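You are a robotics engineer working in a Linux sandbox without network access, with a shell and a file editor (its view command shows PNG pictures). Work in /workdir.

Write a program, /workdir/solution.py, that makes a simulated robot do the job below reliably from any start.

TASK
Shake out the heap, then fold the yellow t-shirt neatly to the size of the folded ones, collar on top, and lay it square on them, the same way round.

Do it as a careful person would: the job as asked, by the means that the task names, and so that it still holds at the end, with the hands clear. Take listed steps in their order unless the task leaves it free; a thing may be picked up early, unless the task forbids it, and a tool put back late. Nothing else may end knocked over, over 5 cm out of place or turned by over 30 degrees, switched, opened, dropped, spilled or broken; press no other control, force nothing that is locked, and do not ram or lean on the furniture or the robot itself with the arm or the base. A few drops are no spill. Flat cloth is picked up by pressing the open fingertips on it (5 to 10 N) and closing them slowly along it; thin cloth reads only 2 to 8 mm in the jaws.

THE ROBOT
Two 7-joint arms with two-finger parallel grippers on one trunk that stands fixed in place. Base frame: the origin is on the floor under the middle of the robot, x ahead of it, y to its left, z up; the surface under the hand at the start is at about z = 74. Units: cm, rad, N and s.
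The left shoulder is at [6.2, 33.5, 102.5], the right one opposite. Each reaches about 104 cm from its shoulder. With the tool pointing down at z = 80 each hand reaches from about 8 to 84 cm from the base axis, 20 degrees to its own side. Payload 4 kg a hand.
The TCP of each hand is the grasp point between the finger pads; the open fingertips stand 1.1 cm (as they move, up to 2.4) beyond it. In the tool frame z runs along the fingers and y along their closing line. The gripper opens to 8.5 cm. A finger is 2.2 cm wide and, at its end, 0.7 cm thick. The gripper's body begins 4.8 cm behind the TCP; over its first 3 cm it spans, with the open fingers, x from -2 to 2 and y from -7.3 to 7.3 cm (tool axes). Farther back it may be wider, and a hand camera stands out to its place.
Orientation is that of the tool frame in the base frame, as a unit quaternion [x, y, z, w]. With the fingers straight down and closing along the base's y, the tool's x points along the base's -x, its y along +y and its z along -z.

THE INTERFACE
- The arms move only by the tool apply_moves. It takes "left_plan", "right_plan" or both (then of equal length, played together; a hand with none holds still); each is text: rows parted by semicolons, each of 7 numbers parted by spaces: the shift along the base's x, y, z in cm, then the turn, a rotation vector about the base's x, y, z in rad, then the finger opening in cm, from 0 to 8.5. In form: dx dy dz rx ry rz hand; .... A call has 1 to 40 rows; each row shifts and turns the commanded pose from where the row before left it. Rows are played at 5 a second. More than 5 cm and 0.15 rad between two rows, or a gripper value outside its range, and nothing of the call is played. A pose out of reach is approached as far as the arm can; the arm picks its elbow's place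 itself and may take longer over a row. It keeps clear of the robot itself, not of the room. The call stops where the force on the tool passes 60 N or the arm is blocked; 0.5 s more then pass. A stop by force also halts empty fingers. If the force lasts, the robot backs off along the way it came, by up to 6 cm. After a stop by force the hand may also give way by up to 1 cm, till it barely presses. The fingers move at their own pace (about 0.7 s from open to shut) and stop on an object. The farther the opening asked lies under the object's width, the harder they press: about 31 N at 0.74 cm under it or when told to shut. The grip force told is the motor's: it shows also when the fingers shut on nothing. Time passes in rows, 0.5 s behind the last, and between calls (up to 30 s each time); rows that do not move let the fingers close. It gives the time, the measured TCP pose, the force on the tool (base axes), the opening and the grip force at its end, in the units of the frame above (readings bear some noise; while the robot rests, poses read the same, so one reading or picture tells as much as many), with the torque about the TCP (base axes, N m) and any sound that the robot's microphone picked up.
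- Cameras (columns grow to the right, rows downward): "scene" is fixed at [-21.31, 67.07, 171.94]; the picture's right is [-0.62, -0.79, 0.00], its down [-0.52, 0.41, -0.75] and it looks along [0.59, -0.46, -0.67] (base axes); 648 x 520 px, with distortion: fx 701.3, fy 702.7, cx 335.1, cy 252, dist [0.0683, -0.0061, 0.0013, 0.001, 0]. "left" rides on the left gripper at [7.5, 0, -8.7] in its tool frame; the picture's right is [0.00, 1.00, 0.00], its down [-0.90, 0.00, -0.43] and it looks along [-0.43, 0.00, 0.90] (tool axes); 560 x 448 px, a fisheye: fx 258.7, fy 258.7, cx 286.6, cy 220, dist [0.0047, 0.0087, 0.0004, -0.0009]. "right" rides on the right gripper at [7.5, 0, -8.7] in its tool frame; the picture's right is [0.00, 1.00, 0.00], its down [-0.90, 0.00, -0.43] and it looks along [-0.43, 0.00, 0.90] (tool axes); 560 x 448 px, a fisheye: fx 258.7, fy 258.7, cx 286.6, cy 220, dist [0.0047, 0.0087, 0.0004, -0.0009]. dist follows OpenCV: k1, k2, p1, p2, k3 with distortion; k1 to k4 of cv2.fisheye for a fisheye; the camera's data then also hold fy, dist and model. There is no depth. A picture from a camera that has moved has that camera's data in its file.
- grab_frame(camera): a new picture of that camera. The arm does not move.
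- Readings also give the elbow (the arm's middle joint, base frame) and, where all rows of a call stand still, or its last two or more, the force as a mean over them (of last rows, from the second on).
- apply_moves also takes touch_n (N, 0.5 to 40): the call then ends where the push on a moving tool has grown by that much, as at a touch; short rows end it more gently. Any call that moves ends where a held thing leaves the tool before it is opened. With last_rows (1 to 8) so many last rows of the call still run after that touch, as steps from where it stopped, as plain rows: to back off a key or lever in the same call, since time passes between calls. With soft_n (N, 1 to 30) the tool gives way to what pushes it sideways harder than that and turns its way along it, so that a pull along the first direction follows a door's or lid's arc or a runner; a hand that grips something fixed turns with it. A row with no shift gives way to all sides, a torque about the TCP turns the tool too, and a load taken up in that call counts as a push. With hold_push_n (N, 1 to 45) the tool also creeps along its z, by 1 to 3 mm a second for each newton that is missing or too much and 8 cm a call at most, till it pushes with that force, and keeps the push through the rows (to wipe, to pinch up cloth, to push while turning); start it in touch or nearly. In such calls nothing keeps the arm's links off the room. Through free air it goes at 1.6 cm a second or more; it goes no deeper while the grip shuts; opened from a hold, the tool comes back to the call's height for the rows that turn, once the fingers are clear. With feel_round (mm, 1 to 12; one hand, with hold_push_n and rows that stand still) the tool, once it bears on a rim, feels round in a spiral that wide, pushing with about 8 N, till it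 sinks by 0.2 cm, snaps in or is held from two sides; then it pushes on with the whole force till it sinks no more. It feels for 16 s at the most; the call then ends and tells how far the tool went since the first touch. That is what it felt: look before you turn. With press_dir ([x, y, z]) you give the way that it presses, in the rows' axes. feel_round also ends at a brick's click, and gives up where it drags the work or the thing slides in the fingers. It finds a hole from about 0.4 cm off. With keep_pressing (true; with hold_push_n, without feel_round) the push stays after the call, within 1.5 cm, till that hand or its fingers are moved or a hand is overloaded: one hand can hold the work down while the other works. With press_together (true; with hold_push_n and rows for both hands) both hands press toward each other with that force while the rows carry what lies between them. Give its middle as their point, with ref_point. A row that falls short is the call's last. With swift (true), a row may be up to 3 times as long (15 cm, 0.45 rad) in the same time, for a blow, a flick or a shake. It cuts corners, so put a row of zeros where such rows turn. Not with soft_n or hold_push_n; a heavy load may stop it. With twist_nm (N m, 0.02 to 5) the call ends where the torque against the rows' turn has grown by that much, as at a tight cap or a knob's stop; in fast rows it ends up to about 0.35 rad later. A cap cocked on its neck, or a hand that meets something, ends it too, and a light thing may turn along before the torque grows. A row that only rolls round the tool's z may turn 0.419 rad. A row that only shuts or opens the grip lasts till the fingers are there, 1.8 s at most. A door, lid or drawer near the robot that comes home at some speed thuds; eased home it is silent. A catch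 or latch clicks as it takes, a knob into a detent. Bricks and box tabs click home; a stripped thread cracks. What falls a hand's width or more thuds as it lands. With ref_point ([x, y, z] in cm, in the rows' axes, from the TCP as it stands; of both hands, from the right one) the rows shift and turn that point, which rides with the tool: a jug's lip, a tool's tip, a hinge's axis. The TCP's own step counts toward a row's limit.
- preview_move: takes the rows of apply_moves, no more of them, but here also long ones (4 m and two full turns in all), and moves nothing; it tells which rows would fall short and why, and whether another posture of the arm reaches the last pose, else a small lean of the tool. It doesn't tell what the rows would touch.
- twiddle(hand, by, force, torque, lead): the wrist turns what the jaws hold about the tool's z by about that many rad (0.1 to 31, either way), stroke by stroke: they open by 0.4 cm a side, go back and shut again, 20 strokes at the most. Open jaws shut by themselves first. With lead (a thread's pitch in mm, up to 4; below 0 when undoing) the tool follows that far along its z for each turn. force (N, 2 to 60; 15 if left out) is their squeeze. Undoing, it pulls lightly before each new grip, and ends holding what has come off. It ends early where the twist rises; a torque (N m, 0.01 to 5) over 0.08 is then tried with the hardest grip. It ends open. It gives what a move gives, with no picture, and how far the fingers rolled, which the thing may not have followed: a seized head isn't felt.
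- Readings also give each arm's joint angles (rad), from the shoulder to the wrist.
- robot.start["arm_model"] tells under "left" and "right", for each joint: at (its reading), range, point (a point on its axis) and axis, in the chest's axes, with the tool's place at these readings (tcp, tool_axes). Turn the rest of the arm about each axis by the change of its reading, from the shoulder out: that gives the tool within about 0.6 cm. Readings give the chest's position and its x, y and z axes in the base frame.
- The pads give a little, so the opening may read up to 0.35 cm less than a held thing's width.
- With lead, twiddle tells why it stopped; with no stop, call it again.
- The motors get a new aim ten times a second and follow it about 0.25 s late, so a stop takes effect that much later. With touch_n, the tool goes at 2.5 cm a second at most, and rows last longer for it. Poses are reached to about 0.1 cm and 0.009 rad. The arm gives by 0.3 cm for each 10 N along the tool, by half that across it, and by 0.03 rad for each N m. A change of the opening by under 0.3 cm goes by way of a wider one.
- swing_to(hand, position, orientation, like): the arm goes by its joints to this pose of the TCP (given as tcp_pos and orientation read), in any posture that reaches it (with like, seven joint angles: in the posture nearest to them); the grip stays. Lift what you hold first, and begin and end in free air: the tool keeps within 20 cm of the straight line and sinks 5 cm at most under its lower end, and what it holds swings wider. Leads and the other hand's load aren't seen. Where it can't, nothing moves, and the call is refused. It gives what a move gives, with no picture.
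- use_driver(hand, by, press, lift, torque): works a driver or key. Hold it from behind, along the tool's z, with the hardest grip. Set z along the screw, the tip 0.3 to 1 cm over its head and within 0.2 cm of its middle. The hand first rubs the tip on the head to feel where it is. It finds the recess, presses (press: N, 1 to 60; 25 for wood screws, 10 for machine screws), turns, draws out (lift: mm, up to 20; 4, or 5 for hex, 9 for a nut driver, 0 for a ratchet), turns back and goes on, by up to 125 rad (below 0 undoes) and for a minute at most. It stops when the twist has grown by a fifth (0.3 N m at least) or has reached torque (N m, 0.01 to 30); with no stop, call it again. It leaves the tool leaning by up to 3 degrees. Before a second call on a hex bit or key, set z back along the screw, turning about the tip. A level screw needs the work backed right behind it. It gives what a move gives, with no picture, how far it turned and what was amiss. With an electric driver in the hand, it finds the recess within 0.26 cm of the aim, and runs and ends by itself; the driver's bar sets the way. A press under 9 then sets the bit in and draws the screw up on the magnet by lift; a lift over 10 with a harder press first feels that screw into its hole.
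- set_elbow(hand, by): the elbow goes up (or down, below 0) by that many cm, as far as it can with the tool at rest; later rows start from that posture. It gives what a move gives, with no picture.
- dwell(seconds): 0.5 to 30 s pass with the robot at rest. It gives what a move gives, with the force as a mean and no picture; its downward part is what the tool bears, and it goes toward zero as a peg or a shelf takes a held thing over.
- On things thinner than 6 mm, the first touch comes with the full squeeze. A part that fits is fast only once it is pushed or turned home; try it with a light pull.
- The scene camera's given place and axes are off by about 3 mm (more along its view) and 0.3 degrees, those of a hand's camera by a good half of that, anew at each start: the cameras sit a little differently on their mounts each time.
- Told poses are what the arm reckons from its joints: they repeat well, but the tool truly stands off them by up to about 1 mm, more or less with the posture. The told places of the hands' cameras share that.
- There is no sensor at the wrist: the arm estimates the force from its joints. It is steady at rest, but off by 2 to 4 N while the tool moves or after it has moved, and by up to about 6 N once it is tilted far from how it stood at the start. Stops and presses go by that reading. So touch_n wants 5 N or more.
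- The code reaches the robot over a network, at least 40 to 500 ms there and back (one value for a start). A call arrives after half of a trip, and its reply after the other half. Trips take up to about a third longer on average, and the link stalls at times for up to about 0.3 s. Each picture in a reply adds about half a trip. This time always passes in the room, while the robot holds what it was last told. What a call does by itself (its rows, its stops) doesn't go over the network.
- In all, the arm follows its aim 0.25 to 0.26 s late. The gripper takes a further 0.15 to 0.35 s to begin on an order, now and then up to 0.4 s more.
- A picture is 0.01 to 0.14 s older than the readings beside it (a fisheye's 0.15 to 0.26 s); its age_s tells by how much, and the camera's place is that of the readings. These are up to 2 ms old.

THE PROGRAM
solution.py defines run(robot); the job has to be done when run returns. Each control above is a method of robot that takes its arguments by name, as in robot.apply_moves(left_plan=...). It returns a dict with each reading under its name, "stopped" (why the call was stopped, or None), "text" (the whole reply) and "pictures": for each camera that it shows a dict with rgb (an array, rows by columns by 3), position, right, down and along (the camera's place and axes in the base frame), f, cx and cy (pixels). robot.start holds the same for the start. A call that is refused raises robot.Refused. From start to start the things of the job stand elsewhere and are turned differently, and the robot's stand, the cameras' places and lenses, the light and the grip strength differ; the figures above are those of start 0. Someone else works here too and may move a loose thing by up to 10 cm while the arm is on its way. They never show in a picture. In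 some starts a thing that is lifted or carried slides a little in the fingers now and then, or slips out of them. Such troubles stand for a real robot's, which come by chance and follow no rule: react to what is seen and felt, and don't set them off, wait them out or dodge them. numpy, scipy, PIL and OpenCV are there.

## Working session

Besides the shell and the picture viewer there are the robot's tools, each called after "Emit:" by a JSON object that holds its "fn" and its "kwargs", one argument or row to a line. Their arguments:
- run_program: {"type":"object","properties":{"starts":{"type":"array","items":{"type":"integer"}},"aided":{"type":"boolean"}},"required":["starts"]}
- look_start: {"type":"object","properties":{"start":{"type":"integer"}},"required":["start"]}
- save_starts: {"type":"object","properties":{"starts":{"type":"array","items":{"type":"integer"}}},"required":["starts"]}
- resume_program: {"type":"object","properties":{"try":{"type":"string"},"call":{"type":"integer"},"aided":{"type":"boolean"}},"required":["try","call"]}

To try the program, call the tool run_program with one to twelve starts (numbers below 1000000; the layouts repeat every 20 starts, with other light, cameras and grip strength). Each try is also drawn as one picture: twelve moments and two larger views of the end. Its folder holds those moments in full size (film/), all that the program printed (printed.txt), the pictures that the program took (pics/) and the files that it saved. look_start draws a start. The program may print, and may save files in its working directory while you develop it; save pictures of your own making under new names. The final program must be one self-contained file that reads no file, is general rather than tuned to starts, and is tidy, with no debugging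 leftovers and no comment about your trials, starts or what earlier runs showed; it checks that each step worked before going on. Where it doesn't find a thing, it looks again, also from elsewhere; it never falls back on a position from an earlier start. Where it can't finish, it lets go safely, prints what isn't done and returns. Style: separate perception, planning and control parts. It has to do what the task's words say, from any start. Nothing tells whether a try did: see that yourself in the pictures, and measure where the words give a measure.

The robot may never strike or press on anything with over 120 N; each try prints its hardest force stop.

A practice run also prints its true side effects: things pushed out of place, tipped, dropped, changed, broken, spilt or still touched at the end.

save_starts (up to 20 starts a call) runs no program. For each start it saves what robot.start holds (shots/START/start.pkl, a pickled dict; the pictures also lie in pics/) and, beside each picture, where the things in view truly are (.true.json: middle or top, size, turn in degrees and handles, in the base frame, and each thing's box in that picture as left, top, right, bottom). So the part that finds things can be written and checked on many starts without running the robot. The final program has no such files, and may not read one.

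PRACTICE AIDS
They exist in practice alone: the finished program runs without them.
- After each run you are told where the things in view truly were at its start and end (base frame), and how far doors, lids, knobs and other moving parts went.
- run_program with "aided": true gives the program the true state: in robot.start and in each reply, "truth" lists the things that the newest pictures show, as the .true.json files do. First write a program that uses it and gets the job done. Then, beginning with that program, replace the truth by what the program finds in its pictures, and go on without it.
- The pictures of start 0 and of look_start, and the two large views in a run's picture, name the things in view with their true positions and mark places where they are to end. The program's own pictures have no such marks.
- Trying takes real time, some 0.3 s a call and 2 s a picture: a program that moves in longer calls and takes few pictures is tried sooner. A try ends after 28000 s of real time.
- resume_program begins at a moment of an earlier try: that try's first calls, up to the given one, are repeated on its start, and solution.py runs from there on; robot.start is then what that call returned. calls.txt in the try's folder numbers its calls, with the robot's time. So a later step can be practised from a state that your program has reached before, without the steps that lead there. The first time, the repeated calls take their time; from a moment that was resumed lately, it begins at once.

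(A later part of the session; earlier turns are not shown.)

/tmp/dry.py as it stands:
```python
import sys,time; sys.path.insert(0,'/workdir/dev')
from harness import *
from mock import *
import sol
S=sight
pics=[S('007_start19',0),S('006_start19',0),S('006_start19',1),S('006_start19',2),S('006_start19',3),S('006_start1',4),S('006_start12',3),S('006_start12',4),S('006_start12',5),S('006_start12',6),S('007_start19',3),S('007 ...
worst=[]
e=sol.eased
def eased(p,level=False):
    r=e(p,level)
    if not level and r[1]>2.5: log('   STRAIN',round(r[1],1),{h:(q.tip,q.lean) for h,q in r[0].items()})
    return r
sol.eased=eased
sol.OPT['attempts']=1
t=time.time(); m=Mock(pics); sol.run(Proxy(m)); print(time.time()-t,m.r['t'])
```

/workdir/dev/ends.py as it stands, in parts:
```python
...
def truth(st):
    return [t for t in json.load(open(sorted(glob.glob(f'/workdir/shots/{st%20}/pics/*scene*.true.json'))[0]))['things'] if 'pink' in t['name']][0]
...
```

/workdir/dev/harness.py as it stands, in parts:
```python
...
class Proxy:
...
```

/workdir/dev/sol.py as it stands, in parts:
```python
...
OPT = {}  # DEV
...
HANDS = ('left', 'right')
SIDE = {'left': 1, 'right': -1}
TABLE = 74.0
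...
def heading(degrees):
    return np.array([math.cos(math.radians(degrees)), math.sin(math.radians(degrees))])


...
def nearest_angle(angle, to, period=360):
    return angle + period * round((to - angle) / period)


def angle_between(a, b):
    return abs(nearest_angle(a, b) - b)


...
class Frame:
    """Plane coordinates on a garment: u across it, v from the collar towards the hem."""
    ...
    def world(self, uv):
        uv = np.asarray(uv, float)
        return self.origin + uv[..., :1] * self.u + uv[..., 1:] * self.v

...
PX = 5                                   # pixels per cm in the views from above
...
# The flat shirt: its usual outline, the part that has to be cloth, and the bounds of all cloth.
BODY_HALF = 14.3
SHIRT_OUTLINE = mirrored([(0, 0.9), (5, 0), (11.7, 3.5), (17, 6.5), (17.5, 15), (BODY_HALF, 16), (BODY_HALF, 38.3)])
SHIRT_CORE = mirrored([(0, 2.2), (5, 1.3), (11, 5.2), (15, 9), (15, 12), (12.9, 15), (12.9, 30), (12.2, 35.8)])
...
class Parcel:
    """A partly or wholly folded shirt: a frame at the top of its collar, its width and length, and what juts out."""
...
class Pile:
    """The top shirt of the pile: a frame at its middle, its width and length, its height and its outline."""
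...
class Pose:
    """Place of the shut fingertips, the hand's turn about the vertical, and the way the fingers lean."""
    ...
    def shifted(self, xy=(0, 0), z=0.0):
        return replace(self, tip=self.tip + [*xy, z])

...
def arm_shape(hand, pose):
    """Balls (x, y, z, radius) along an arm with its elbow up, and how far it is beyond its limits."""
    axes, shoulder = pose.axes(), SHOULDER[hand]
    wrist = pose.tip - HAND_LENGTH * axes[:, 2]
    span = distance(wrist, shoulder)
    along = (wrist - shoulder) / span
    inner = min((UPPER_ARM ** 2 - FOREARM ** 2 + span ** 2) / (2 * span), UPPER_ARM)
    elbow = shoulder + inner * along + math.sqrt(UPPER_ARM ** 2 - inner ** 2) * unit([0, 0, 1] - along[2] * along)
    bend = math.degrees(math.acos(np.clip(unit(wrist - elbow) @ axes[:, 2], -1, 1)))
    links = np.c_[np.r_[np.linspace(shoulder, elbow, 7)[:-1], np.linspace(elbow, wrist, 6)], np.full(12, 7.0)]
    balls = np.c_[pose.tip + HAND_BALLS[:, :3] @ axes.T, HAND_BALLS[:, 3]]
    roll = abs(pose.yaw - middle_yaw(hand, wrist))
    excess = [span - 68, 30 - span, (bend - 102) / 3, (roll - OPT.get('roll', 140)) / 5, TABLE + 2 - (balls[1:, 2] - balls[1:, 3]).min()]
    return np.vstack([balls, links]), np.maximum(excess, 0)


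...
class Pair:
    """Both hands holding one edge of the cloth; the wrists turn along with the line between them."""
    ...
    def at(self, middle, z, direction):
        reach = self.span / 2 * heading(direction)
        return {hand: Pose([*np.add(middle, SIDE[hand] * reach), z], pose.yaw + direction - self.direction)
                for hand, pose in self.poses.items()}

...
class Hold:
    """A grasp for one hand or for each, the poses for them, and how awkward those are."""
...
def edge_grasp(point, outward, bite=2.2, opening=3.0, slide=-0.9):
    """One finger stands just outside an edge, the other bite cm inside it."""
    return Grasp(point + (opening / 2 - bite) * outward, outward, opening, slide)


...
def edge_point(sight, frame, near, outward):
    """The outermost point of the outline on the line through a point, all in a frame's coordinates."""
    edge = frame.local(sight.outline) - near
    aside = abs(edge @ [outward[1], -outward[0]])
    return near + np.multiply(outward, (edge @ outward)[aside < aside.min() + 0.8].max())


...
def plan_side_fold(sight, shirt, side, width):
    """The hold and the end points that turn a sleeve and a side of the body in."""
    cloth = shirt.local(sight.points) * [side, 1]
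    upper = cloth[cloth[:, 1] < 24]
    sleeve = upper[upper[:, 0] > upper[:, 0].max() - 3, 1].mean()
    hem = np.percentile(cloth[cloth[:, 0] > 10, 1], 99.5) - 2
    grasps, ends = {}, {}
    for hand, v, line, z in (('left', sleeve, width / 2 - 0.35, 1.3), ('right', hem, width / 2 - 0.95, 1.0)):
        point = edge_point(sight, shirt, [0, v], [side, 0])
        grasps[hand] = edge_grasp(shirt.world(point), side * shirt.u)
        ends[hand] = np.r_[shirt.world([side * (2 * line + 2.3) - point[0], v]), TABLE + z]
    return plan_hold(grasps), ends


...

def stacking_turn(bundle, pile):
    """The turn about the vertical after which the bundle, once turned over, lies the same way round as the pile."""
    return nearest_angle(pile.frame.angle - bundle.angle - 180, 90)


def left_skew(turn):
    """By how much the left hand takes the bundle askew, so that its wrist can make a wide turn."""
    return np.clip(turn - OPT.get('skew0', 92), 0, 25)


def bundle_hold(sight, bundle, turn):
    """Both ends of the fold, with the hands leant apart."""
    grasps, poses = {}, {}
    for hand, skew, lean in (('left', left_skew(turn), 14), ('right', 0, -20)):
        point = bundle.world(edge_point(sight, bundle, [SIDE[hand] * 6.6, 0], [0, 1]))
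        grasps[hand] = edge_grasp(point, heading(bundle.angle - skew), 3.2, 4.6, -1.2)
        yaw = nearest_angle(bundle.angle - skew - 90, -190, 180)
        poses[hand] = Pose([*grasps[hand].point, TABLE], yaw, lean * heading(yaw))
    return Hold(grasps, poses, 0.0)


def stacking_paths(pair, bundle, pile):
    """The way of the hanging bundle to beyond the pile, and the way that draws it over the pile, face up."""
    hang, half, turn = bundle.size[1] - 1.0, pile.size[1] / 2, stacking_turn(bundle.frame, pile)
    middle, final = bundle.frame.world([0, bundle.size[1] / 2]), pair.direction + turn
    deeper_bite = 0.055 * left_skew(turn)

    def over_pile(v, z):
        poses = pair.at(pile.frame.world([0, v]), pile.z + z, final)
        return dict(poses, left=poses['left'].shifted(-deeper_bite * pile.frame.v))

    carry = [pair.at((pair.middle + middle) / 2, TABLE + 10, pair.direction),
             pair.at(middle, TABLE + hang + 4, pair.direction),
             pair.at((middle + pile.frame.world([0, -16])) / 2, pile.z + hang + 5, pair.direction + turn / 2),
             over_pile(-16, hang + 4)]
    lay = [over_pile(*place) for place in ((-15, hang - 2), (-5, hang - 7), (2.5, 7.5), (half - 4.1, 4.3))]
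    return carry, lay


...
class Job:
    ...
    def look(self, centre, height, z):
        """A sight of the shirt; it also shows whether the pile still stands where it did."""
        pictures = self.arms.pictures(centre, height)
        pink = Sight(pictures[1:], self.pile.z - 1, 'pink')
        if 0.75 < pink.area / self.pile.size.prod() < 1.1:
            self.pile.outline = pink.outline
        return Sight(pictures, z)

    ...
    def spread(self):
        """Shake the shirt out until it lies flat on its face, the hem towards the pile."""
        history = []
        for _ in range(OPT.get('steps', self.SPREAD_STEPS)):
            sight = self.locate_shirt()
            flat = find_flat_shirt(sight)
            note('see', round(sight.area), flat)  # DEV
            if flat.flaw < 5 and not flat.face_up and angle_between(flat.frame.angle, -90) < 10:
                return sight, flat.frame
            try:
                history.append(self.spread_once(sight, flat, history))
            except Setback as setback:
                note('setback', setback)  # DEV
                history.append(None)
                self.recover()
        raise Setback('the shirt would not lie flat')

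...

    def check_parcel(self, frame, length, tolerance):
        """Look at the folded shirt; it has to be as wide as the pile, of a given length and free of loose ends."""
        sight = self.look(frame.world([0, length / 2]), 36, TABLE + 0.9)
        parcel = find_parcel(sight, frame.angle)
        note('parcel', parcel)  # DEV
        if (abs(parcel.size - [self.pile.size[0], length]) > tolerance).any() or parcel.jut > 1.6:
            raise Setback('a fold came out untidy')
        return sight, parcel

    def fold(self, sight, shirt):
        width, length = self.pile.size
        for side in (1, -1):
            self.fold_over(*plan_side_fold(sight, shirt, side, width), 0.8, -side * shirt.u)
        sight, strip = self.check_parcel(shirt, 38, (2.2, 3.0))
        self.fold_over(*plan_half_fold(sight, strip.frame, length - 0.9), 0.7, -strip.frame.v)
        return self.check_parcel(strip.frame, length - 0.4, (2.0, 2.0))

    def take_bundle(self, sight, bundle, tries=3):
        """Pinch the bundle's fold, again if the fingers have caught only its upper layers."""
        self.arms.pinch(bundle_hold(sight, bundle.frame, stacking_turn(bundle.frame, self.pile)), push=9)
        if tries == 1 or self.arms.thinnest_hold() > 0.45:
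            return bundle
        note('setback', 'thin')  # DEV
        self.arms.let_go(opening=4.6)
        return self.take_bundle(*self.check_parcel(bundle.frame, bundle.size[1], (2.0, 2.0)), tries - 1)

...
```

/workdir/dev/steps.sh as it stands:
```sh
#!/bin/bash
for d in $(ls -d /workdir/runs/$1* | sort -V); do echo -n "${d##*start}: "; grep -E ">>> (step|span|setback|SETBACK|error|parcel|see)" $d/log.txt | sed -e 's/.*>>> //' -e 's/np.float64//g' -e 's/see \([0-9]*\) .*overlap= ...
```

```bash
cd /workdir; python3 - <<'EOF'
s=open('dev/sol.py').read()
def rep(a,b):
    global s
    assert s.count(a)==1,(a,s.count(a)); s=s.replace(a,b)
rep("(roll - OPT.get('roll', 140)) / 5","(roll - 172) / 5")
rep('''def left_skew(turn):
    """By how much the left hand takes the bundle askew, so that its wrist can make a wide turn."""
    return np.clip(turn - OPT.get('skew0', 92), 0, 25)


def bundle_hold(sight, bundle, turn):
    """Both ends of the fold, with the hands leant apart."""
    grasps, poses = {}, {}
    for hand, skew, lean in (('left', left_skew(turn), 14), ('right', 0, -20)):
        point = bundle.world(edge_point(sight, bundle, [SIDE[hand] * 6.6, 0], [0, 1]))
        grasps[hand] = edge_grasp(point, heading(bundle.angle - skew), 3.2, 4.6, -1.2)
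        yaw = nearest_angle(bundle.angle - skew - 90, -190, 180)
        poses[hand] = Pose([*grasps[hand].point, TABLE], yaw, lean * heading(yaw))
    return Hold(grasps, poses, 0.0)
''','''def bundle_hold(sight, bundle):
    """Both ends of the fold, with the hands leant apart."""
    grasps, poses, yaw = {}, {}, nearest_angle(bundle.angle - 90, -180)
    for hand, lean in (('left', 14), ('right', -20)):
        point = bundle.world(edge_point(sight, bundle, [SIDE[hand] * 6.6, 0], [0, 1]))
        grasps[hand] = edge_grasp(point, bundle.v, 3.2, 4.6, -1.2)
        poses[hand] = Pose([*grasps[hand].point, TABLE], yaw, lean * heading(yaw))
    return Hold(grasps, poses, 0.0)
''')
rep('''def stacking_turn(bundle, pile):
    """The turn about the vertical after which the bundle, once turned over, lies the same way round as the pile."""
    return nearest_angle(pile.frame.angle - bundle.angle - 180, 90)


''','')
rep('''    hang, half, turn = bundle.size[1] - 1.0, pile.size[1] / 2, stacking_turn(bundle.frame, pile)
    middle, final = bundle.frame.world([0, bundle.size[1] / 2]), pair.direction + turn
    deeper_bite = 0.055 * left_skew(turn)

    def over_pile(v, z):
        poses = pair.at(pile.frame.world([0, v]), pile.z + z, final)
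        return dict(poses, left=poses['left'].shifted(-deeper_bite * pile.frame.v))
''','''    hang, half, middle = bundle.size[1] - 1.0, pile.size[1] / 2, bundle.frame.world([0, bundle.size[1] / 2])
    turn = nearest_angle(pile.frame.angle - bundle.frame.angle - 180, 90)

    def over_pile(v, z):
        return pair.at(pile.frame.world([0, v]), pile.z + z, pair.direction + turn)
''')
rep("bundle_hold(sight, bundle.frame, stacking_turn(bundle.frame, self.pile))","bundle_hold(sight, bundle.frame)")
rep('''    """The hold and the end points that turn a sleeve and a side of the body in."""
''','''    """The hold and the end points that turn a sleeve and a side of the body in.

    A sleeve that lies rucked up draws out before the body follows, so it is carried farther.
    """
''')
rep('''    grasps, ends = {}, {}
    for hand, v, line, z in (('left', sleeve, width / 2 - 0.35, 1.3), ('right', hem, width / 2 - 0.95, 1.0)):''',
'''    slack = 0.035 * max(SLEEVE_AREA - np.sum(upper[:, 0] > BODY_HALF) / PX ** 2, 0)
    grasps, ends = {}, {}
    for hand, v, line, z in (('left', sleeve, width / 2 - 0.3 - slack, 1.3), ('right', hem, width / 2 - 0.95, 1.0)):''')
rep("BODY_HALF = 14.3\n","BODY_HALF, SLEEVE_AREA = 14.3, 42\n")
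rep('''            if flat.flaw < 5 and not flat.face_up and angle_between(flat.frame.angle, -90) < 10:''',
'''            smooth = flat.flaw < 5 and (flat.overlap > 0.92 or history[-2:] == [self.lay_by_hem] * 2)
            if smooth and not flat.face_up and angle_between(flat.frame.angle, -90) < 10:''')
rep('''    def check_parcel(self, frame, length, tolerance):
        """Look at the folded shirt; it has to be as wide as the pile, of a given length and free of loose ends."""
        sight = self.look(frame.world([0, length / 2]), 36, TABLE + 0.9)''','''    def check_parcel(self, frame, size, tolerance):
        """Look at the folded shirt; it has to be of a given size and free of loose ends."""
        sight = self.look(frame.world([0, size[1] / 2]), 36, TABLE + 0.9)''')
rep("(abs(parcel.size - [self.pile.size[0], length]) > tolerance).any()","(abs(parcel.size - size) > tolerance).any()")
rep("self.check_parcel(shirt, 38, (2.2, 3.0))","self.check_parcel(shirt, (width - 1.0, 38), (1.5, 3.0))")
rep("self.check_parcel(strip.frame, length - 0.4, (2.0, 2.0))","self.check_parcel(strip.frame, self.pile.size - 0.5, (1.5, 1.6))")
rep("self.check_parcel(bundle.frame, bundle.size[1], (2.0, 2.0))","self.check_parcel(bundle.frame, self.pile.size - 0.5, (1.5, 1.6))")
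open('dev/sol.py','w').write(s)
EOF
cd /tmp/dry_start1 && python3 /tmp/dry.py 2>&1 | tail -5; cd /workdir; python3 - <<'EOF'
import sys; sys.path.insert(0,'/workdir/dev')
import ends
for s in range(20):
    T=ends.truth(s); print(s,T['yaw']+90,T['centre'][:2],end=' | ')
EOF
cat > solution.py <<'EOF'
import sys; sys.path.insert(0,'/workdir/dev')
from harness import *
def run(robot):
    sol.OPT.update(steps=18,attempts=2); sol.run(Proxy(robot))
EOF
cp dev/sol.py dev/sol_041.py
```

```text
The shirt is not folded on the pile: a fold came out untidy.
8.515641689300537 247.40000000000012
0 -20.0 [41.0, -26.6] | 1 -25.0 [42.8, -23.5] | 2 31.0 [45.8, -26.7] | 3 21.0 [43.3, -26.1] | 4 9.0 [45.8, -22.7] | 5 -23.0 [45.2, -25.6] | 6 -26.0 [41.5, -28.7] | 7 21.0 [43.3, -29.5] | 8 -3.0 [44.9, -29.0] | 9 -12.0 [46.0, -23.9] | 10 37.0 [43.9, -23.6] | 11 18.0 [44.4, -25.9] | 12 -15.0 [44.1, -29.1] | 13 -16.0 [39.6, -24.8] | 14 23.0 [46.4, -27.8] | 15 -30.0 [40.5, -24.7] | 16 -17.0 [45.0, -28.8] | 17 27.0 [46.2, -21.9] | 18 19.0 [46.2, -22.0] | 19 15.0 [45.8, -28.0] | 
```

```bash
cd /workdir; cat > /tmp/k.py <<'EOF'
import sys; sys.path.insert(0,'/workdir/dev')
from sol import *
np.set_printoptions(precision=0,suppress=True,linewidth=200)
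for c,xy in ((37,(43.9,-23.6)),(31,(45.8,-26.7)),(21,(43.3,-29.5)),(40,(40,-30)),(40,(47,-30)),(45,(40,-22)),(-40,(47,-30)),(-40,(40,-30))):
    B=Parcel(Frame(np.array([46.,36]),-90),np.array([17.,19.4]),0); P=Pile(Frame(np.array(xy,float),c+180),np.array([18,19.9]),77.6,None)
    pair=Pair({h:Pose([46+6.6*SIDE[h],18.7,74.5],-180) for h in HANDS})
    ca,la=stacking_paths(pair,B,P)
    print(c,xy,*[f"{e[0]['left'].lean}{e[0]['right'].lean}{e[1]:.1f}" for e in map(eased,ca[2:]+la)])
EOF
python3 /tmp/k.py
```

```text
37 (43.9, -23.6) [ -7. -13.][ 7. 13.]1.2 [  9. -12.][-9. 12.]1.2 [  9. -12.][-9. 12.]1.2 [  1. -18.][-6. 13.]1.3 [-10. -22.][-4. 13.]1.6 [-15. -24.][-5. 12.]1.9
31 (45.8, -26.7) [ -7. -13.][ 7. 13.]1.2 [  8. -13.][-8. 13.]1.2 [  8. -13.][-8. 13.]1.2 [  8. -13.][-8. 13.]1.2 [ -2. -18.][-4. 13.]1.3 [ -7. -20.][-3. 13.]1.4
21 (43.3, -29.5) [ -8. -12.][ 8. 12.]1.2 [  9. -15.][-5. 11.]1.2 [  5. -14.][-5. 14.]1.2 [  5. -14.][-5. 14.]1.2 [  5. -14.][-5. 14.]1.2 [  3. -15.][-5. 14.]1.2
40 (40, -30) [ -6. -13.][ 6. 13.]1.2 [  2. -17.][-7. 12.]1.3 [  0. -18.][-6. 13.]1.3 [-13. -24.][-5. 12.]1.8 [-23. -29.][-6. 11.]2.5 [-27. -31.][-5. 11.]2.8
40 (47, -30) [ -6. -13.][ 6. 13.]1.2 [  8. -13.][-7. 13.]1.2 [  6. -14.][-8. 12.]1.2 [ -6. -22.][-5. 12.]1.5 [-16. -26.][-6. 12.]2.0 [-20. -27.][-7. 11.]2.3
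45 (40, -22) [ -6. -14.][ 6. 14.]1.2 [  4. -17.][-8. 12.]1.3 [  2. -18.][-7. 12.]1.3 [-11. -26.][-6. 11.]1.8 [-21. -32.][-7. 10.]2.5 [-26. -34.][-6. 10.]2.8
-40 (47, -30) [ -3. -17.][12. 11.]1.4 [ 27. -38.][4. 8.]2.7 [ 24. -34.][5. 9.]2.4 [  7. -23.][ 5. 12.]1.5 [ -5. -15.][ 8. 12.]1.2 [ -9. -12.][ 8. 12.]1.2
-40 (40, -30) [ -7. -14.][13. 10.]1.3 [ 20. -34.][5. 9.]2.3 [ 16. -30.][6. 9.]2.0 [ -0. -19.][ 6. 12.]1.3 [ -9. -13.][ 5. 13.]1.2 [ -7. -15.][-3. 17.]1.4
```

Emit:
{"fn": "run_program", "kwargs": {
  "starts": [342,343,346,347,350,351,354,357,358,359,362,370]
}}

```text
start 342: the program ran to its end; ended at 293 s after 136 calls; force stops 0; side effects: none; picture: runs/041_start342/film.png
truly, at the start (base frame, cm): yellow t-shirt middle [45.1, 14.6, 77.4], its own corners (two of the hem, then the upper outer ends) [[54.8, 17.8, 74.3], [45.6, 18.1, 74.1], [38.3, 21.8, 74.4], [48.6, 5.1, 74.1]], the middle of its top edge [35.7, 10.6, 75.1], 23% lying open; folded pink t-shirt middle [45.8, -26.7, 77.0], turned -59.0 degrees; folded blue t-shirt middle [45.9, -26.0, 75.0], turned -62.0 degrees
truly, at the end (base frame, cm): yellow t-shirt middle [44.9, -27.2, 79.1], its own corners (two of the hem, then the upper outer ends) [[49.8, -17.0, 79.0], [56.0, -26.9, 78.6], [49.5, -23.8, 78.6], [42.6, -22.6, 79.4]], the middle of its top edge [54.1, -24.1, 78.5], 30% lying open; folded pink t-shirt middle [45.8, -26.7, 77.0], turned -59.0 degrees; folded blue t-shirt middle [45.9, -26.0, 75.0], turned -62.0 degrees
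The shirt lies folded on the pile.

start 343: the program ran to its end; ended at 257 s after 132 calls; force stops 0; side effects: none; picture: runs/041_start343/film.png
truly, at the start (base frame, cm): yellow t-shirt middle [45.2, 14.6, 77.4], its own corners (two of the hem, then the upper outer ends) [[54.8, 17.7, 74.3], [45.6, 18.1, 74.1], [38.3, 21.8, 74.4], [48.6, 5.1, 74.1]], the middle of its top edge [35.7, 10.6, 75.1], 23% lying open; folded pink t-shirt middle [43.3, -26.1, 77.0], turned -69.0 degrees; folded blue t-shirt middle [43.6, -25.0, 75.0], turned -71.0 degrees
truly, at the end (base frame, cm): yellow t-shirt middle [42.6, -26.4, 79.2], its own corners (two of the hem, then the upper outer ends) [[48.7, -17.7, 78.9], [54.8, -29.6, 79.0], [47.3, -23.8, 79.3], [40.8, -21.2, 79.0]], the middle of its top edge [52.1, -23.2, 78.2], 30% lying open; folded pink t-shirt middle [43.3, -26.1, 77.0], turned -69.0 degrees; folded blue t-shirt middle [43.6, -25.0, 75.0], turned -71.0 degrees
The shirt lies folded on the pile.

start 346: the program ran to its end; ended at 352 s after 177 calls; force stops 0; side effects: none; picture: runs/041_start346/film.png
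truly, at the start (base frame, cm): yellow t-shirt middle [44.8, 12.4, 77.4], its own corners (two of the hem, then the upper outer ends) [[35.2, 9.3, 74.3], [44.4, 8.9, 74.1], [51.7, 5.2, 74.4], [41.4, 21.9, 74.1]], the middle of its top edge [54.3, 16.4, 75.1], 23% lying open; folded pink t-shirt middle [41.5, -28.7, 77.0], turned -116.0 degrees; folded blue t-shirt middle [41.7, -28.5, 75.0], turned -118.0 degrees
truly, at the end (base frame, cm): yellow t-shirt middle [40.5, -28.7, 79.1], its own corners (two of the hem, then the upper outer ends) [[50.1, -29.9, 78.8], [44.5, -39.8, 77.7], [42.6, -34.4, 78.6], [44.5, -26.3, 79.0]], the middle of its top edge [50.1, -32.7, 78.3], 30% lying open; folded pink t-shirt middle [41.5, -28.7, 77.0], turned -116.0 degrees; folded blue t-shirt middle [41.7, -28.5, 75.0], turned -118.0 degrees
The shirt lies folded on the pile.

start 347: the program ran to its end; ended at 239 s after 122 calls; force stops 0; side effects: none; picture: runs/041_start347/film.png
truly, at the start (base frame, cm): yellow t-shirt middle [44.2, 14.8, 77.1], its own corners (two of the hem, then the upper outer ends) [[50.1, 15.0, 74.2], [49.3, 10.1, 74.1], [45.1, 5.3, 74.1], [41.7, 17.1, 74.1]], the middle of its top edge [45.9, 10.8, 77.6], 20% lying open; folded pink t-shirt middle [43.3, -29.5, 77.0], turned -69.0 degrees; folded blue t-shirt middle [43.6, -28.4, 75.0], turned -72.0 degrees
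truly, at the end (base frame, cm): yellow t-shirt middle [42.7, -29.8, 79.1], its own corners (two of the hem, then the upper outer ends) [[48.3, -20.7, 79.0], [52.3, -32.2, 78.7], [48.6, -33.6, 79.1], [44.7, -24.2, 79.0]], the middle of its top edge [52.4, -25.9, 78.2], 31% lying open; folded blue t-shirt middle [43.6, -28.4, 75.0], turned -72.0 degrees
The shirt lies folded on the pile.

start 350: the program ran to its end; ended at 274 s after 134 calls; force stops 0; side effects: none; picture: runs/041_start350/film.png
truly, at the start (base frame, cm): yellow t-shirt middle [45.2, 14.6, 77.4], its own corners (two of the hem, then the upper outer ends) [[54.8, 17.7, 74.3], [45.6, 18.1, 74.1], [38.3, 21.8, 74.4], [48.6, 5.1, 74.1]], the middle of its top edge [35.7, 10.6, 75.1], 23% lying open; folded pink t-shirt middle [43.9, -23.6, 77.0], turned -53.0 degrees; folded blue t-shirt middle [43.8, -23.4, 75.0], turned -55.0 degrees
truly, at the end (base frame, cm): yellow t-shirt middle [43.1, -24.2, 79.2], its own corners (two of the hem, then the upper outer ends) [[45.7, -15.1, 79.5], [53.0, -21.5, 78.4], [49.1, -24.5, 79.7], [41.8, -20.9, 79.3]], the middle of its top edge [51.8, -19.7, 78.7], 28% lying open; folded pink t-shirt middle [43.9, -23.6, 77.0], turned -53.0 degrees; folded blue t-shirt middle [43.8, -23.4, 75.0], turned -55.0 degrees
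The shirt lies folded on the pile.

start 351: the program ran to its end; ended at 213 s after 97 calls; force stops 0; side effects: none; picture: runs/041_start351/film.png
truly, at the start (base frame, cm): yellow t-shirt middle [44.2, 14.8, 77.1], its own corners (two of the hem, then the upper outer ends) [[50.1, 15.0, 74.2], [49.3, 10.1, 74.1], [45.1, 5.3, 74.1], [41.7, 17.1, 74.1]], the middle of its top edge [46.0, 10.8, 77.6], 20% lying open; folded pink t-shirt middle [44.4, -25.9, 77.0], turned -72.0 degrees; folded blue t-shirt middle [44.7, -24.9, 75.0], turned -74.0 degrees
truly, at the end (base frame, cm): yellow t-shirt middle [44.4, -25.9, 79.1], its own corners (two of the hem, then the upper outer ends) [[50.4, -15.2, 78.3], [54.3, -30.4, 78.7], [44.8, -26.3, 79.2], [44.5, -20.0, 79.1]], the middle of its top edge [54.6, -24.0, 77.9], 31% lying open; folded pink t-shirt middle [44.4, -25.9, 77.0], turned -72.0 degrees; folded blue t-shirt middle [44.7, -24.9, 75.0], turned -74.0 degrees
The shirt lies folded on the pile.

start 354: the program ran to its end; ended at 502 s after 241 calls; force stops 0; side effects: none; picture: runs/041_start354/film.png
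truly, at the start (base frame, cm): yellow t-shirt middle [45.2, 14.6, 77.4], its own corners (two of the hem, then the upper outer ends) [[54.8, 17.7, 74.3], [45.6, 18.1, 74.1], [38.3, 21.8, 74.4], [48.6, 5.1, 74.1]], the middle of its top edge [35.7, 10.6, 75.1], 23% lying open; folded pink t-shirt middle [46.4, -27.8, 77.0], turned -67.0 degrees; folded blue t-shirt middle [46.6, -26.7, 75.0], turned -70.0 degrees
truly, at the end (base frame, cm): yellow t-shirt middle [45.6, -28.2, 79.2], its own corners (two of the hem, then the upper outer ends) [[52.2, -21.6, 78.7], [56.4, -32.6, 78.1], [47.4, -23.7, 79.0], [48.2, -21.8, 79.1]], the middle of its top edge [55.7, -26.1, 78.2], 30% lying open; folded pink t-shirt middle [46.4, -27.8, 77.0], turned -67.0 degrees; folded blue t-shirt middle [46.6, -26.7, 75.0], turned -70.0 degrees
The shirt lies folded on the pile.

start 357: the program ran to its end; ended at 454 s after 207 calls; force stops 0; side effects: none; picture: runs/041_start357/film.png
truly, at the start (base frame, cm): yellow t-shirt middle [45.1, 14.6, 77.4], its own corners (two of the hem, then the upper outer ends) [[54.8, 17.8, 74.3], [45.6, 18.1, 74.1], [38.3, 21.8, 74.4], [48.6, 5.1, 74.1]], the middle of its top edge [35.7, 10.6, 75.1], 23% lying open; folded pink t-shirt middle [46.2, -21.9, 77.0], turned -63.0 degrees; folded blue t-shirt middle [46.3, -21.1, 75.0], turned -65.0 degrees
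truly, at the end (base frame, cm): yellow t-shirt middle [45.7, -22.2, 79.1], its own corners (two of the hem, then the upper outer ends) [[51.4, -13.9, 78.9], [57.6, -23.8, 79.2], [51.4, -23.5, 78.6], [44.9, -17.4, 79.0]], the middle of its top edge [54.6, -17.4, 78.3], 29% lying open; folded blue t-shirt middle [46.3, -21.1, 75.0], turned -65.0 degrees
The shirt lies folded on the pile.

start 358: the program ran to its end; ended at 209 s after 107 calls; force stops 0; side effects: none; picture: runs/041_start358/film.png
truly, at the start (base frame, cm): yellow t-shirt middle [44.2, 14.8, 77.1], its own corners (two of the hem, then the upper outer ends) [[50.1, 15.0, 74.2], [49.3, 10.1, 74.1], [45.1, 5.3, 74.1], [41.7, 17.1, 74.1]], the middle of its top edge [46.0, 10.8, 77.6], 20% lying open; folded pink t-shirt middle [46.2, -22.0, 77.0], turned -71.0 degrees; folded blue t-shirt middle [46.4, -21.0, 75.0], turned -73.0 degrees
truly, at the end (base frame, cm): yellow t-shirt middle [45.9, -22.5, 79.1], its own corners (two of the hem, then the upper outer ends) [[50.8, -12.3, 78.5], [55.7, -24.3, 78.5], [50.9, -29.1, 79.3], [47.0, -20.7, 78.7]], the middle of its top edge [56.4, -20.1, 78.0], 30% lying open; folded pink t-shirt middle [46.2, -22.0, 77.0], turned -71.0 degrees; folded blue t-shirt middle [46.4, -21.0, 75.0], turned -73.0 degrees
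The shirt lies folded on the pile.

start 359: the program ran to its end; ended at 218 s after 109 calls; force stops 0; side effects: none; picture: runs/041_start359/film.png
truly, at the start (base frame, cm): yellow t-shirt middle [44.8, 12.4, 77.4], its own corners (two of the hem, then the upper outer ends) [[35.2, 9.3, 74.3], [44.4, 8.9, 74.1], [51.7, 5.2, 74.4], [41.4, 21.9, 74.1]], the middle of its top edge [54.3, 16.4, 75.1], 23% lying open; folded pink t-shirt middle [45.8, -28.0, 77.0], turned -75.0 degrees; folded blue t-shirt middle [46.2, -27.0, 75.0], turned -78.0 degrees
truly, at the end (base frame, cm): yellow t-shirt middle [45.0, -28.4, 79.2], its own corners (two of the hem, then the upper outer ends) [[51.9, -21.7, 78.9], [55.6, -31.8, 78.8], [48.8, -31.5, 79.5], [47.6, -22.6, 79.6]], the middle of its top edge [55.1, -27.0, 78.2], 28% lying open; folded pink t-shirt middle [45.8, -28.0, 77.0], turned -75.0 degrees; folded blue t-shirt middle [46.2, -27.0, 75.0], turned -78.0 degrees
The shirt lies folded on the pile.

start 362: the program ran to its end; ended at 292 s after 137 calls; force stops 0; side effects: none; picture: runs/041_start362/film.png
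truly, at the start (base frame, cm): yellow t-shirt middle [45.2, 14.6, 77.4], its own corners (two of the hem, then the upper outer ends) [[54.8, 17.7, 74.3], [45.6, 18.1, 74.1], [38.3, 21.8, 74.4], [48.6, 5.1, 74.1]], the middle of its top edge [35.7, 10.6, 75.1], 23% lying open; folded pink t-shirt middle [45.8, -26.7, 77.0], turned -59.0 degrees; folded blue t-shirt middle [45.8, -26.0, 75.0], turned -62.0 degrees
truly, at the end (base frame, cm): yellow t-shirt middle [44.3, -26.8, 79.2], its own corners (two of the hem, then the upper outer ends) [[48.5, -16.9, 78.8], [54.8, -23.9, 78.7], [47.4, -21.6, 78.8], [42.7, -26.9, 79.9]], the middle of its top edge [52.2, -21.6, 78.7], 28% lying open; folded pink t-shirt middle [45.8, -26.7, 77.0], turned -59.0 degrees; folded blue t-shirt middle [45.8, -26.0, 75.0], turned -62.0 degrees
The shirt lies folded on the pile.

start 370: the program ran to its end; ended at 461 s after 251 calls; force stops 0; side effects: none; picture: runs/041_start370/film.png
truly, at the start (base frame, cm): yellow t-shirt middle [45.2, 14.6, 77.4], its own corners (two of the hem, then the upper outer ends) [[54.8, 17.7, 74.3], [45.6, 18.1, 74.1], [38.3, 21.8, 74.4], [48.6, 5.1, 74.1]], the middle of its top edge [35.7, 10.6, 75.1], 23% lying open; folded pink t-shirt middle [43.9, -23.6, 77.0], turned -53.0 degrees; folded blue t-shirt middle [43.8, -23.4, 75.0], turned -55.0 degrees
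truly, at the end (base frame, cm): yellow t-shirt middle [43.5, -24.3, 79.2], its own corners (two of the hem, then the upper outer ends) [[46.0, -13.0, 79.6], [55.6, -25.4, 75.3], [44.9, -23.8, 78.5], [42.2, -22.0, 79.8]], the middle of its top edge [52.6, -20.4, 78.5], 33% lying open; folded pink t-shirt middle [43.9, -23.6, 77.0], turned -53.0 degrees; folded blue t-shirt middle [43.8, -23.4, 75.0], turned -55.0 degrees
The shirt is not folded on the pile: the shirt does not lie square on the pile.
```

```bash
cd /workdir; bash dev/steps.sh 041; python3 dev/ends.py 041; python3 dev/xfer.py 041
```

```text
342: [270 0.24 601T] ONE [539 0.48 362T] TWO 43 [745 0.63 204F] TWO 43 [852 0.65 189F] HEM [1129 0.95 0T] FLIP [1011 0.86 23F] HEM [1107 0.96 0F] [17. , 38.7]j0.5 [17. , 19.6]j0.5 error 2.23 error 2.21 
343: [271 0.24 605T] ONE [566 0.50 350T] TWO 46 [716 0.52 342F] TWO 42 [844 0.66 185F] HEM [1140 0.96 0T] FLIP [1019 0.86 20F] HEM [1115 0.96 0F] [16.1, 38.6]j0.4 [16.5, 19.2]j0.2 error 1.24 error 1.26 
346: [268 0.24 606T] ONE [406 0.36 464F] TWO 41 [586 0.52 346F] TWO 39 [680 0.61 273F] TWO 41 [528 0.48 358F] ONE [433 0.38 458F] TWO 44 [816 0.66 166F] TWO 45 [865 0.65 201F] HEM [1129 0.96 0F] [16.1, 37.9]j0.9 [17.6, 19.4]j0.4 setback thin [17.6, 19. ]j0.3 error 0.82 error 1.17 
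347: [248 0.22 628F] ONE [367 0.32 512F] TWO 34 [680 0.61 223F] TWO 35 [845 0.60 244T] TWO 43 [870 0.66 196F] HEM [1161 0.95 0F] [17.4, 38.6]j0.3 [18.2, 19. ]j0.4 error 2.03 error 2.28 
350: [268 0.23 621T] ONE [506 0.45 398T] TWO 45 [682 0.58 265F] TWO 43 [846 0.70 132F] HEM [1146 0.95 0T] FLIP [1037 0.88 13F] HEM [1071 0.93 4F] [15.7, 38.7]j0.8 [16.2, 19.7]j0.3 error 0.69 error 0.73 
351: [240 0.21 643F] ONE [473 0.42 414F] TWO 41 [937 0.69 184F] HEM [1137 0.96 0F] [16.7, 38.9]j0.4 [17.1, 19.1]j0.2 error 2.36 error 2.31 
354: [272 0.24 605T] ONE [554 0.49 353T] TWO 44 [696 0.59 252F] TWO 43 [852 0.65 200F] HEM [1151 0.95 0T] FLIP [1046 0.86 20F] HEM [1192 0.93 0F] [16.9, 38.8]j0.5 [17.3, 19.9]j0.3 error 2.67 SETBACK the shirt does not lie square on the pile [370 0.33 506T] ONE [307 0.27 564F] TWO 25 [447 0.40 438F] TWO 31 [1155 0.93 0F] HEM [1194 0.92 0F] [16.6, 38.4]j0.5 [16.8, 19. ]j0.3 error 1.53 error 1.71 
357: [272 0.24 603T] ONE [458 0.41 431T] TWO 40 [535 0.48 355T] TWO 35 [474 0.42 407F] ONE [465 0.41 432T] TWO 43 [669 0.61 280T] TWO 34 [683 0.61 217F] TWO 40 [507 0.45 387F] ONE [461 0.41 429T] TWO 42 [805 0.66 177T] TWO 44 [864 0.66 197F] HEM [1152 0.95 0F] [16.6, 39.1]j0.4 [16.8, 19.6]j0.2 error 1.07 error 1.07 
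358: [242 0.21 628F] ONE [412 0.36 472F] TWO 41 [890 0.70 161F] HEM [1127 0.95 0F] [16.8, 38.3]j0.5 [17.1, 18.9]j0.2 setback thin [16.9, 18.7]j0.4 error 1.41 error 1.47 
359: [269 0.24 603T] ONE [591 0.52 337T] TWO 45 [882 0.68 154T] TWO 44 [827 0.67 155F] HEM [1111 0.95 0F] [16.1, 38.2]j1.1 [16.4, 19.7]j0.5 error 0.55 error 0.64 
362: [268 0.24 609T] ONE [563 0.50 344T] TWO 42 [702 0.61 224F] TWO 42 [858 0.67 173F] HEM [1153 0.94 0T] FLIP [1046 0.88 11F] HEM [1126 0.95 0F] [16.6, 38.6]j0.3 [17.3, 19.3]j0.3 error 1.46 error 1.55 
370: [273 0.24 605T] ONE [575 0.51 333T] TWO 44 [721 0.61 237F] TWO 44 [870 0.66 203F] HEM [1148 0.95 0T] FLIP [1024 0.86 14F] HEM [1134 0.95 0F] [17. , 38.8]j0.7 [18.1, 19.6]j1.1 error 2.51 SETBACK the shirt does not lie square on the pile [346 0.31 530T] ONE [350 0.31 549F] TWO 36 [537 0.47 351F] TWO 25 [1012 0.89 6T] TWO 35 [860 0.67 172F] HEM [1129 0.96 0F] [17.7, 39. ]j0.5 [18.5, 20.7]j0.3 error 3.45 SETBACK the shirt does not lie square on the pile 
041_start342 c 31.0 lo [ -9.4 -10.4] hi [10.6 10.6] ext [20.1 21. ] box [18.6 19.2] [0.4 0.7] -1 top 79.9
041_start343 c 21.0 lo [ -9.2 -10.5] hi [10.3 10.2] ext [19.4 20.7] box [18.  19.4] [0.4 0.2] 2 top 80.5
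041_start346 c -26.0 lo [ -8.8 -10.5] hi [ 9.9 10.3] ext [18.7 20.8] box [17.4 19.7] [0.6 0.3] 4 top 79.9
041_start347 c 21.0 lo [-10.2 -10.8] hi [10.  10.5] ext [20.2 21.3] box [18.2 20.2] [0.1 0.2] -3 top 80.3
041_start350 c 37.0 lo [ -8.8 -10.2] hi [ 8.9 10.4] ext [17.7 20.7] box [16.2 19.3] [-0.2  0.6] -3 top 80.4
041_start351 c 18.0 lo [-10.2 -11.5] hi [10.   9.7] ext [20.2 21.2] box [18.4 20.1] [-0.1 -0.7] -6 top 80.0
041_start354 c 23.0 lo [ -8.9 -11.2] hi [10.2 10.6] ext [19.1 21.7] box [17.2 20.1] [0.6 0.2] -6 top 80.1
041_start357 c 27.0 lo [ -8.8 -10.9] hi [ 9.8 10. ] ext [18.5 20.9] box [17.3 19.7] [ 0.3 -0.1] 0 top 80.1
041_start358 c 19.0 lo [ -9.9 -11.2] hi [ 9.1 10.1] ext [19.  21.3] box [17.1 20.2] [ 0.2 -0.2] -2 top 80.8
041_start359 c 15.0 lo [ -8.6 -10.7] hi [ 9.5 10. ] ext [18.  20.7] box [16.8 19.7] [ 0.3 -0. ] -2 top 80.2
041_start362 c 31.0 lo [-10.3  -9.8] hi [ 8.9 11.1] ext [19.2 20.9] box [17.9 19.1] [-0.3  1.1] 9 top 80.3
041_start370 c 37.0 lo [-10.4 -10.7] hi [11.  10.1] ext [21.4 20.8] box [20.1 19.2] [0.5 0.2] -3 top 80.0
342 turn 120 L 19.6 grip [ 6.7 -1.9] [-6.4 -2.6] o 0.60>0.56 0.60>0.56 end [-6.6  5.3] [6.6 6. ] ln 13 -4 edge [10.2 10.3] col [-9.9 -9.2] ang 0
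343 turn 111 L 19.2 grip [ 6.7 -2.3] [-6.5 -2. ] o 0.60>0.53 0.55>0.48 end [-6.5  5.9] [6.6 5.7] ln -1 0 edge [10.3  9.7] col [-10.4 -10.5] ang 4
346 turn 66 L 19.0 grip [ 6.7 -2.1] [-6.5 -2.5] o 0.72>0.60 0.53>0.47 end [-6.6  5.6] [6.5 6. ] ln -2 5 edge [ 9.8 10.1] col [-10.5 -10.6] ang 2
347 turn 107 L 19.0 grip [ 6.8 -2.1] [-6.5 -2.5] o 0.68>0.60 0.65>0.60 end [-6.6  5.6] [6.8 5.8] ln 1 -1 edge [10.2 10.1] col [-10.8 -11. ] ang 0
350 turn 129 L 19.7 grip [ 6.8 -1.7] [-6.4 -2.3] o 0.56>0.45 0.64>0.56 end [-6.5  5.5] [6.6 6.1] ln 25 -2 edge [ 9.9 10.2] col [-10.2  -9.5] ang -2
351 turn 105 L 19.1 grip [ 6.6 -1.8] [-6.3 -2.3] o 0.65>0.49 0.73>0.68 end [-6.5  5.7] [6.6 6.1] ln 1 -2 edge [9.2 9.7] col [-11.2 -11.2] ang -6
354 turn 112 L 19.0 grip [ 6.7 -1.9] [-6.5 -2.5] o 0.65>0.57 0.68>0.57 end [-6.6  5.5] [6.5 6.3] ln 2 -2 edge [ 9.9 10.4] col [-10.6  -9.8] ang -5
357 turn 117 L 19.6 grip [ 6.7 -2.1] [-6.4 -2.4] o 0.65>0.54 0.61>0.48 end [-6.8  5.5] [6.7 6. ] ln 3 -2 edge [9.9 9.7] col [-10.7 -10.9] ang 0
358 turn 101 L 18.7 grip [ 6.6 -2.3] [-6.4 -2.2] o 0.55>0.47 0.66>0.59 end [-6.4  5.8] [6.5 5.8] ln 0 0 edge [9.8 9.8] col [-10.9 -11.1] ang -2
359 turn 108 L 19.7 grip [ 6.7 -2. ] [-6.4 -2.3] o 0.60>0.53 0.60>0.55 end [-6.5  5.6] [6.6 5.9] ln 0 -1 edge [10.1 10.2] col [-10.2 -10.2] ang -1
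362 turn 117 L 19.3 grip [ 6.7 -2.3] [-6.4 -2.1] o 0.75>0.65 0.68>0.65 end [-6.5  5.7] [6.4 5.7] ln 15 -4 edge [10.9 10. ] col [ -8.8 -10.1] ang 10
370 turn 125 L 20.7 grip [ 6.8 -1.5] [-6.5 -3.3] o 0.59>0.43 0.59>0.51 end [-6.5  5. ] [6.8 6.7] ln 24 -2 edge [ 9.5 10. ] col [-10.2  -9.4] ang -3
```

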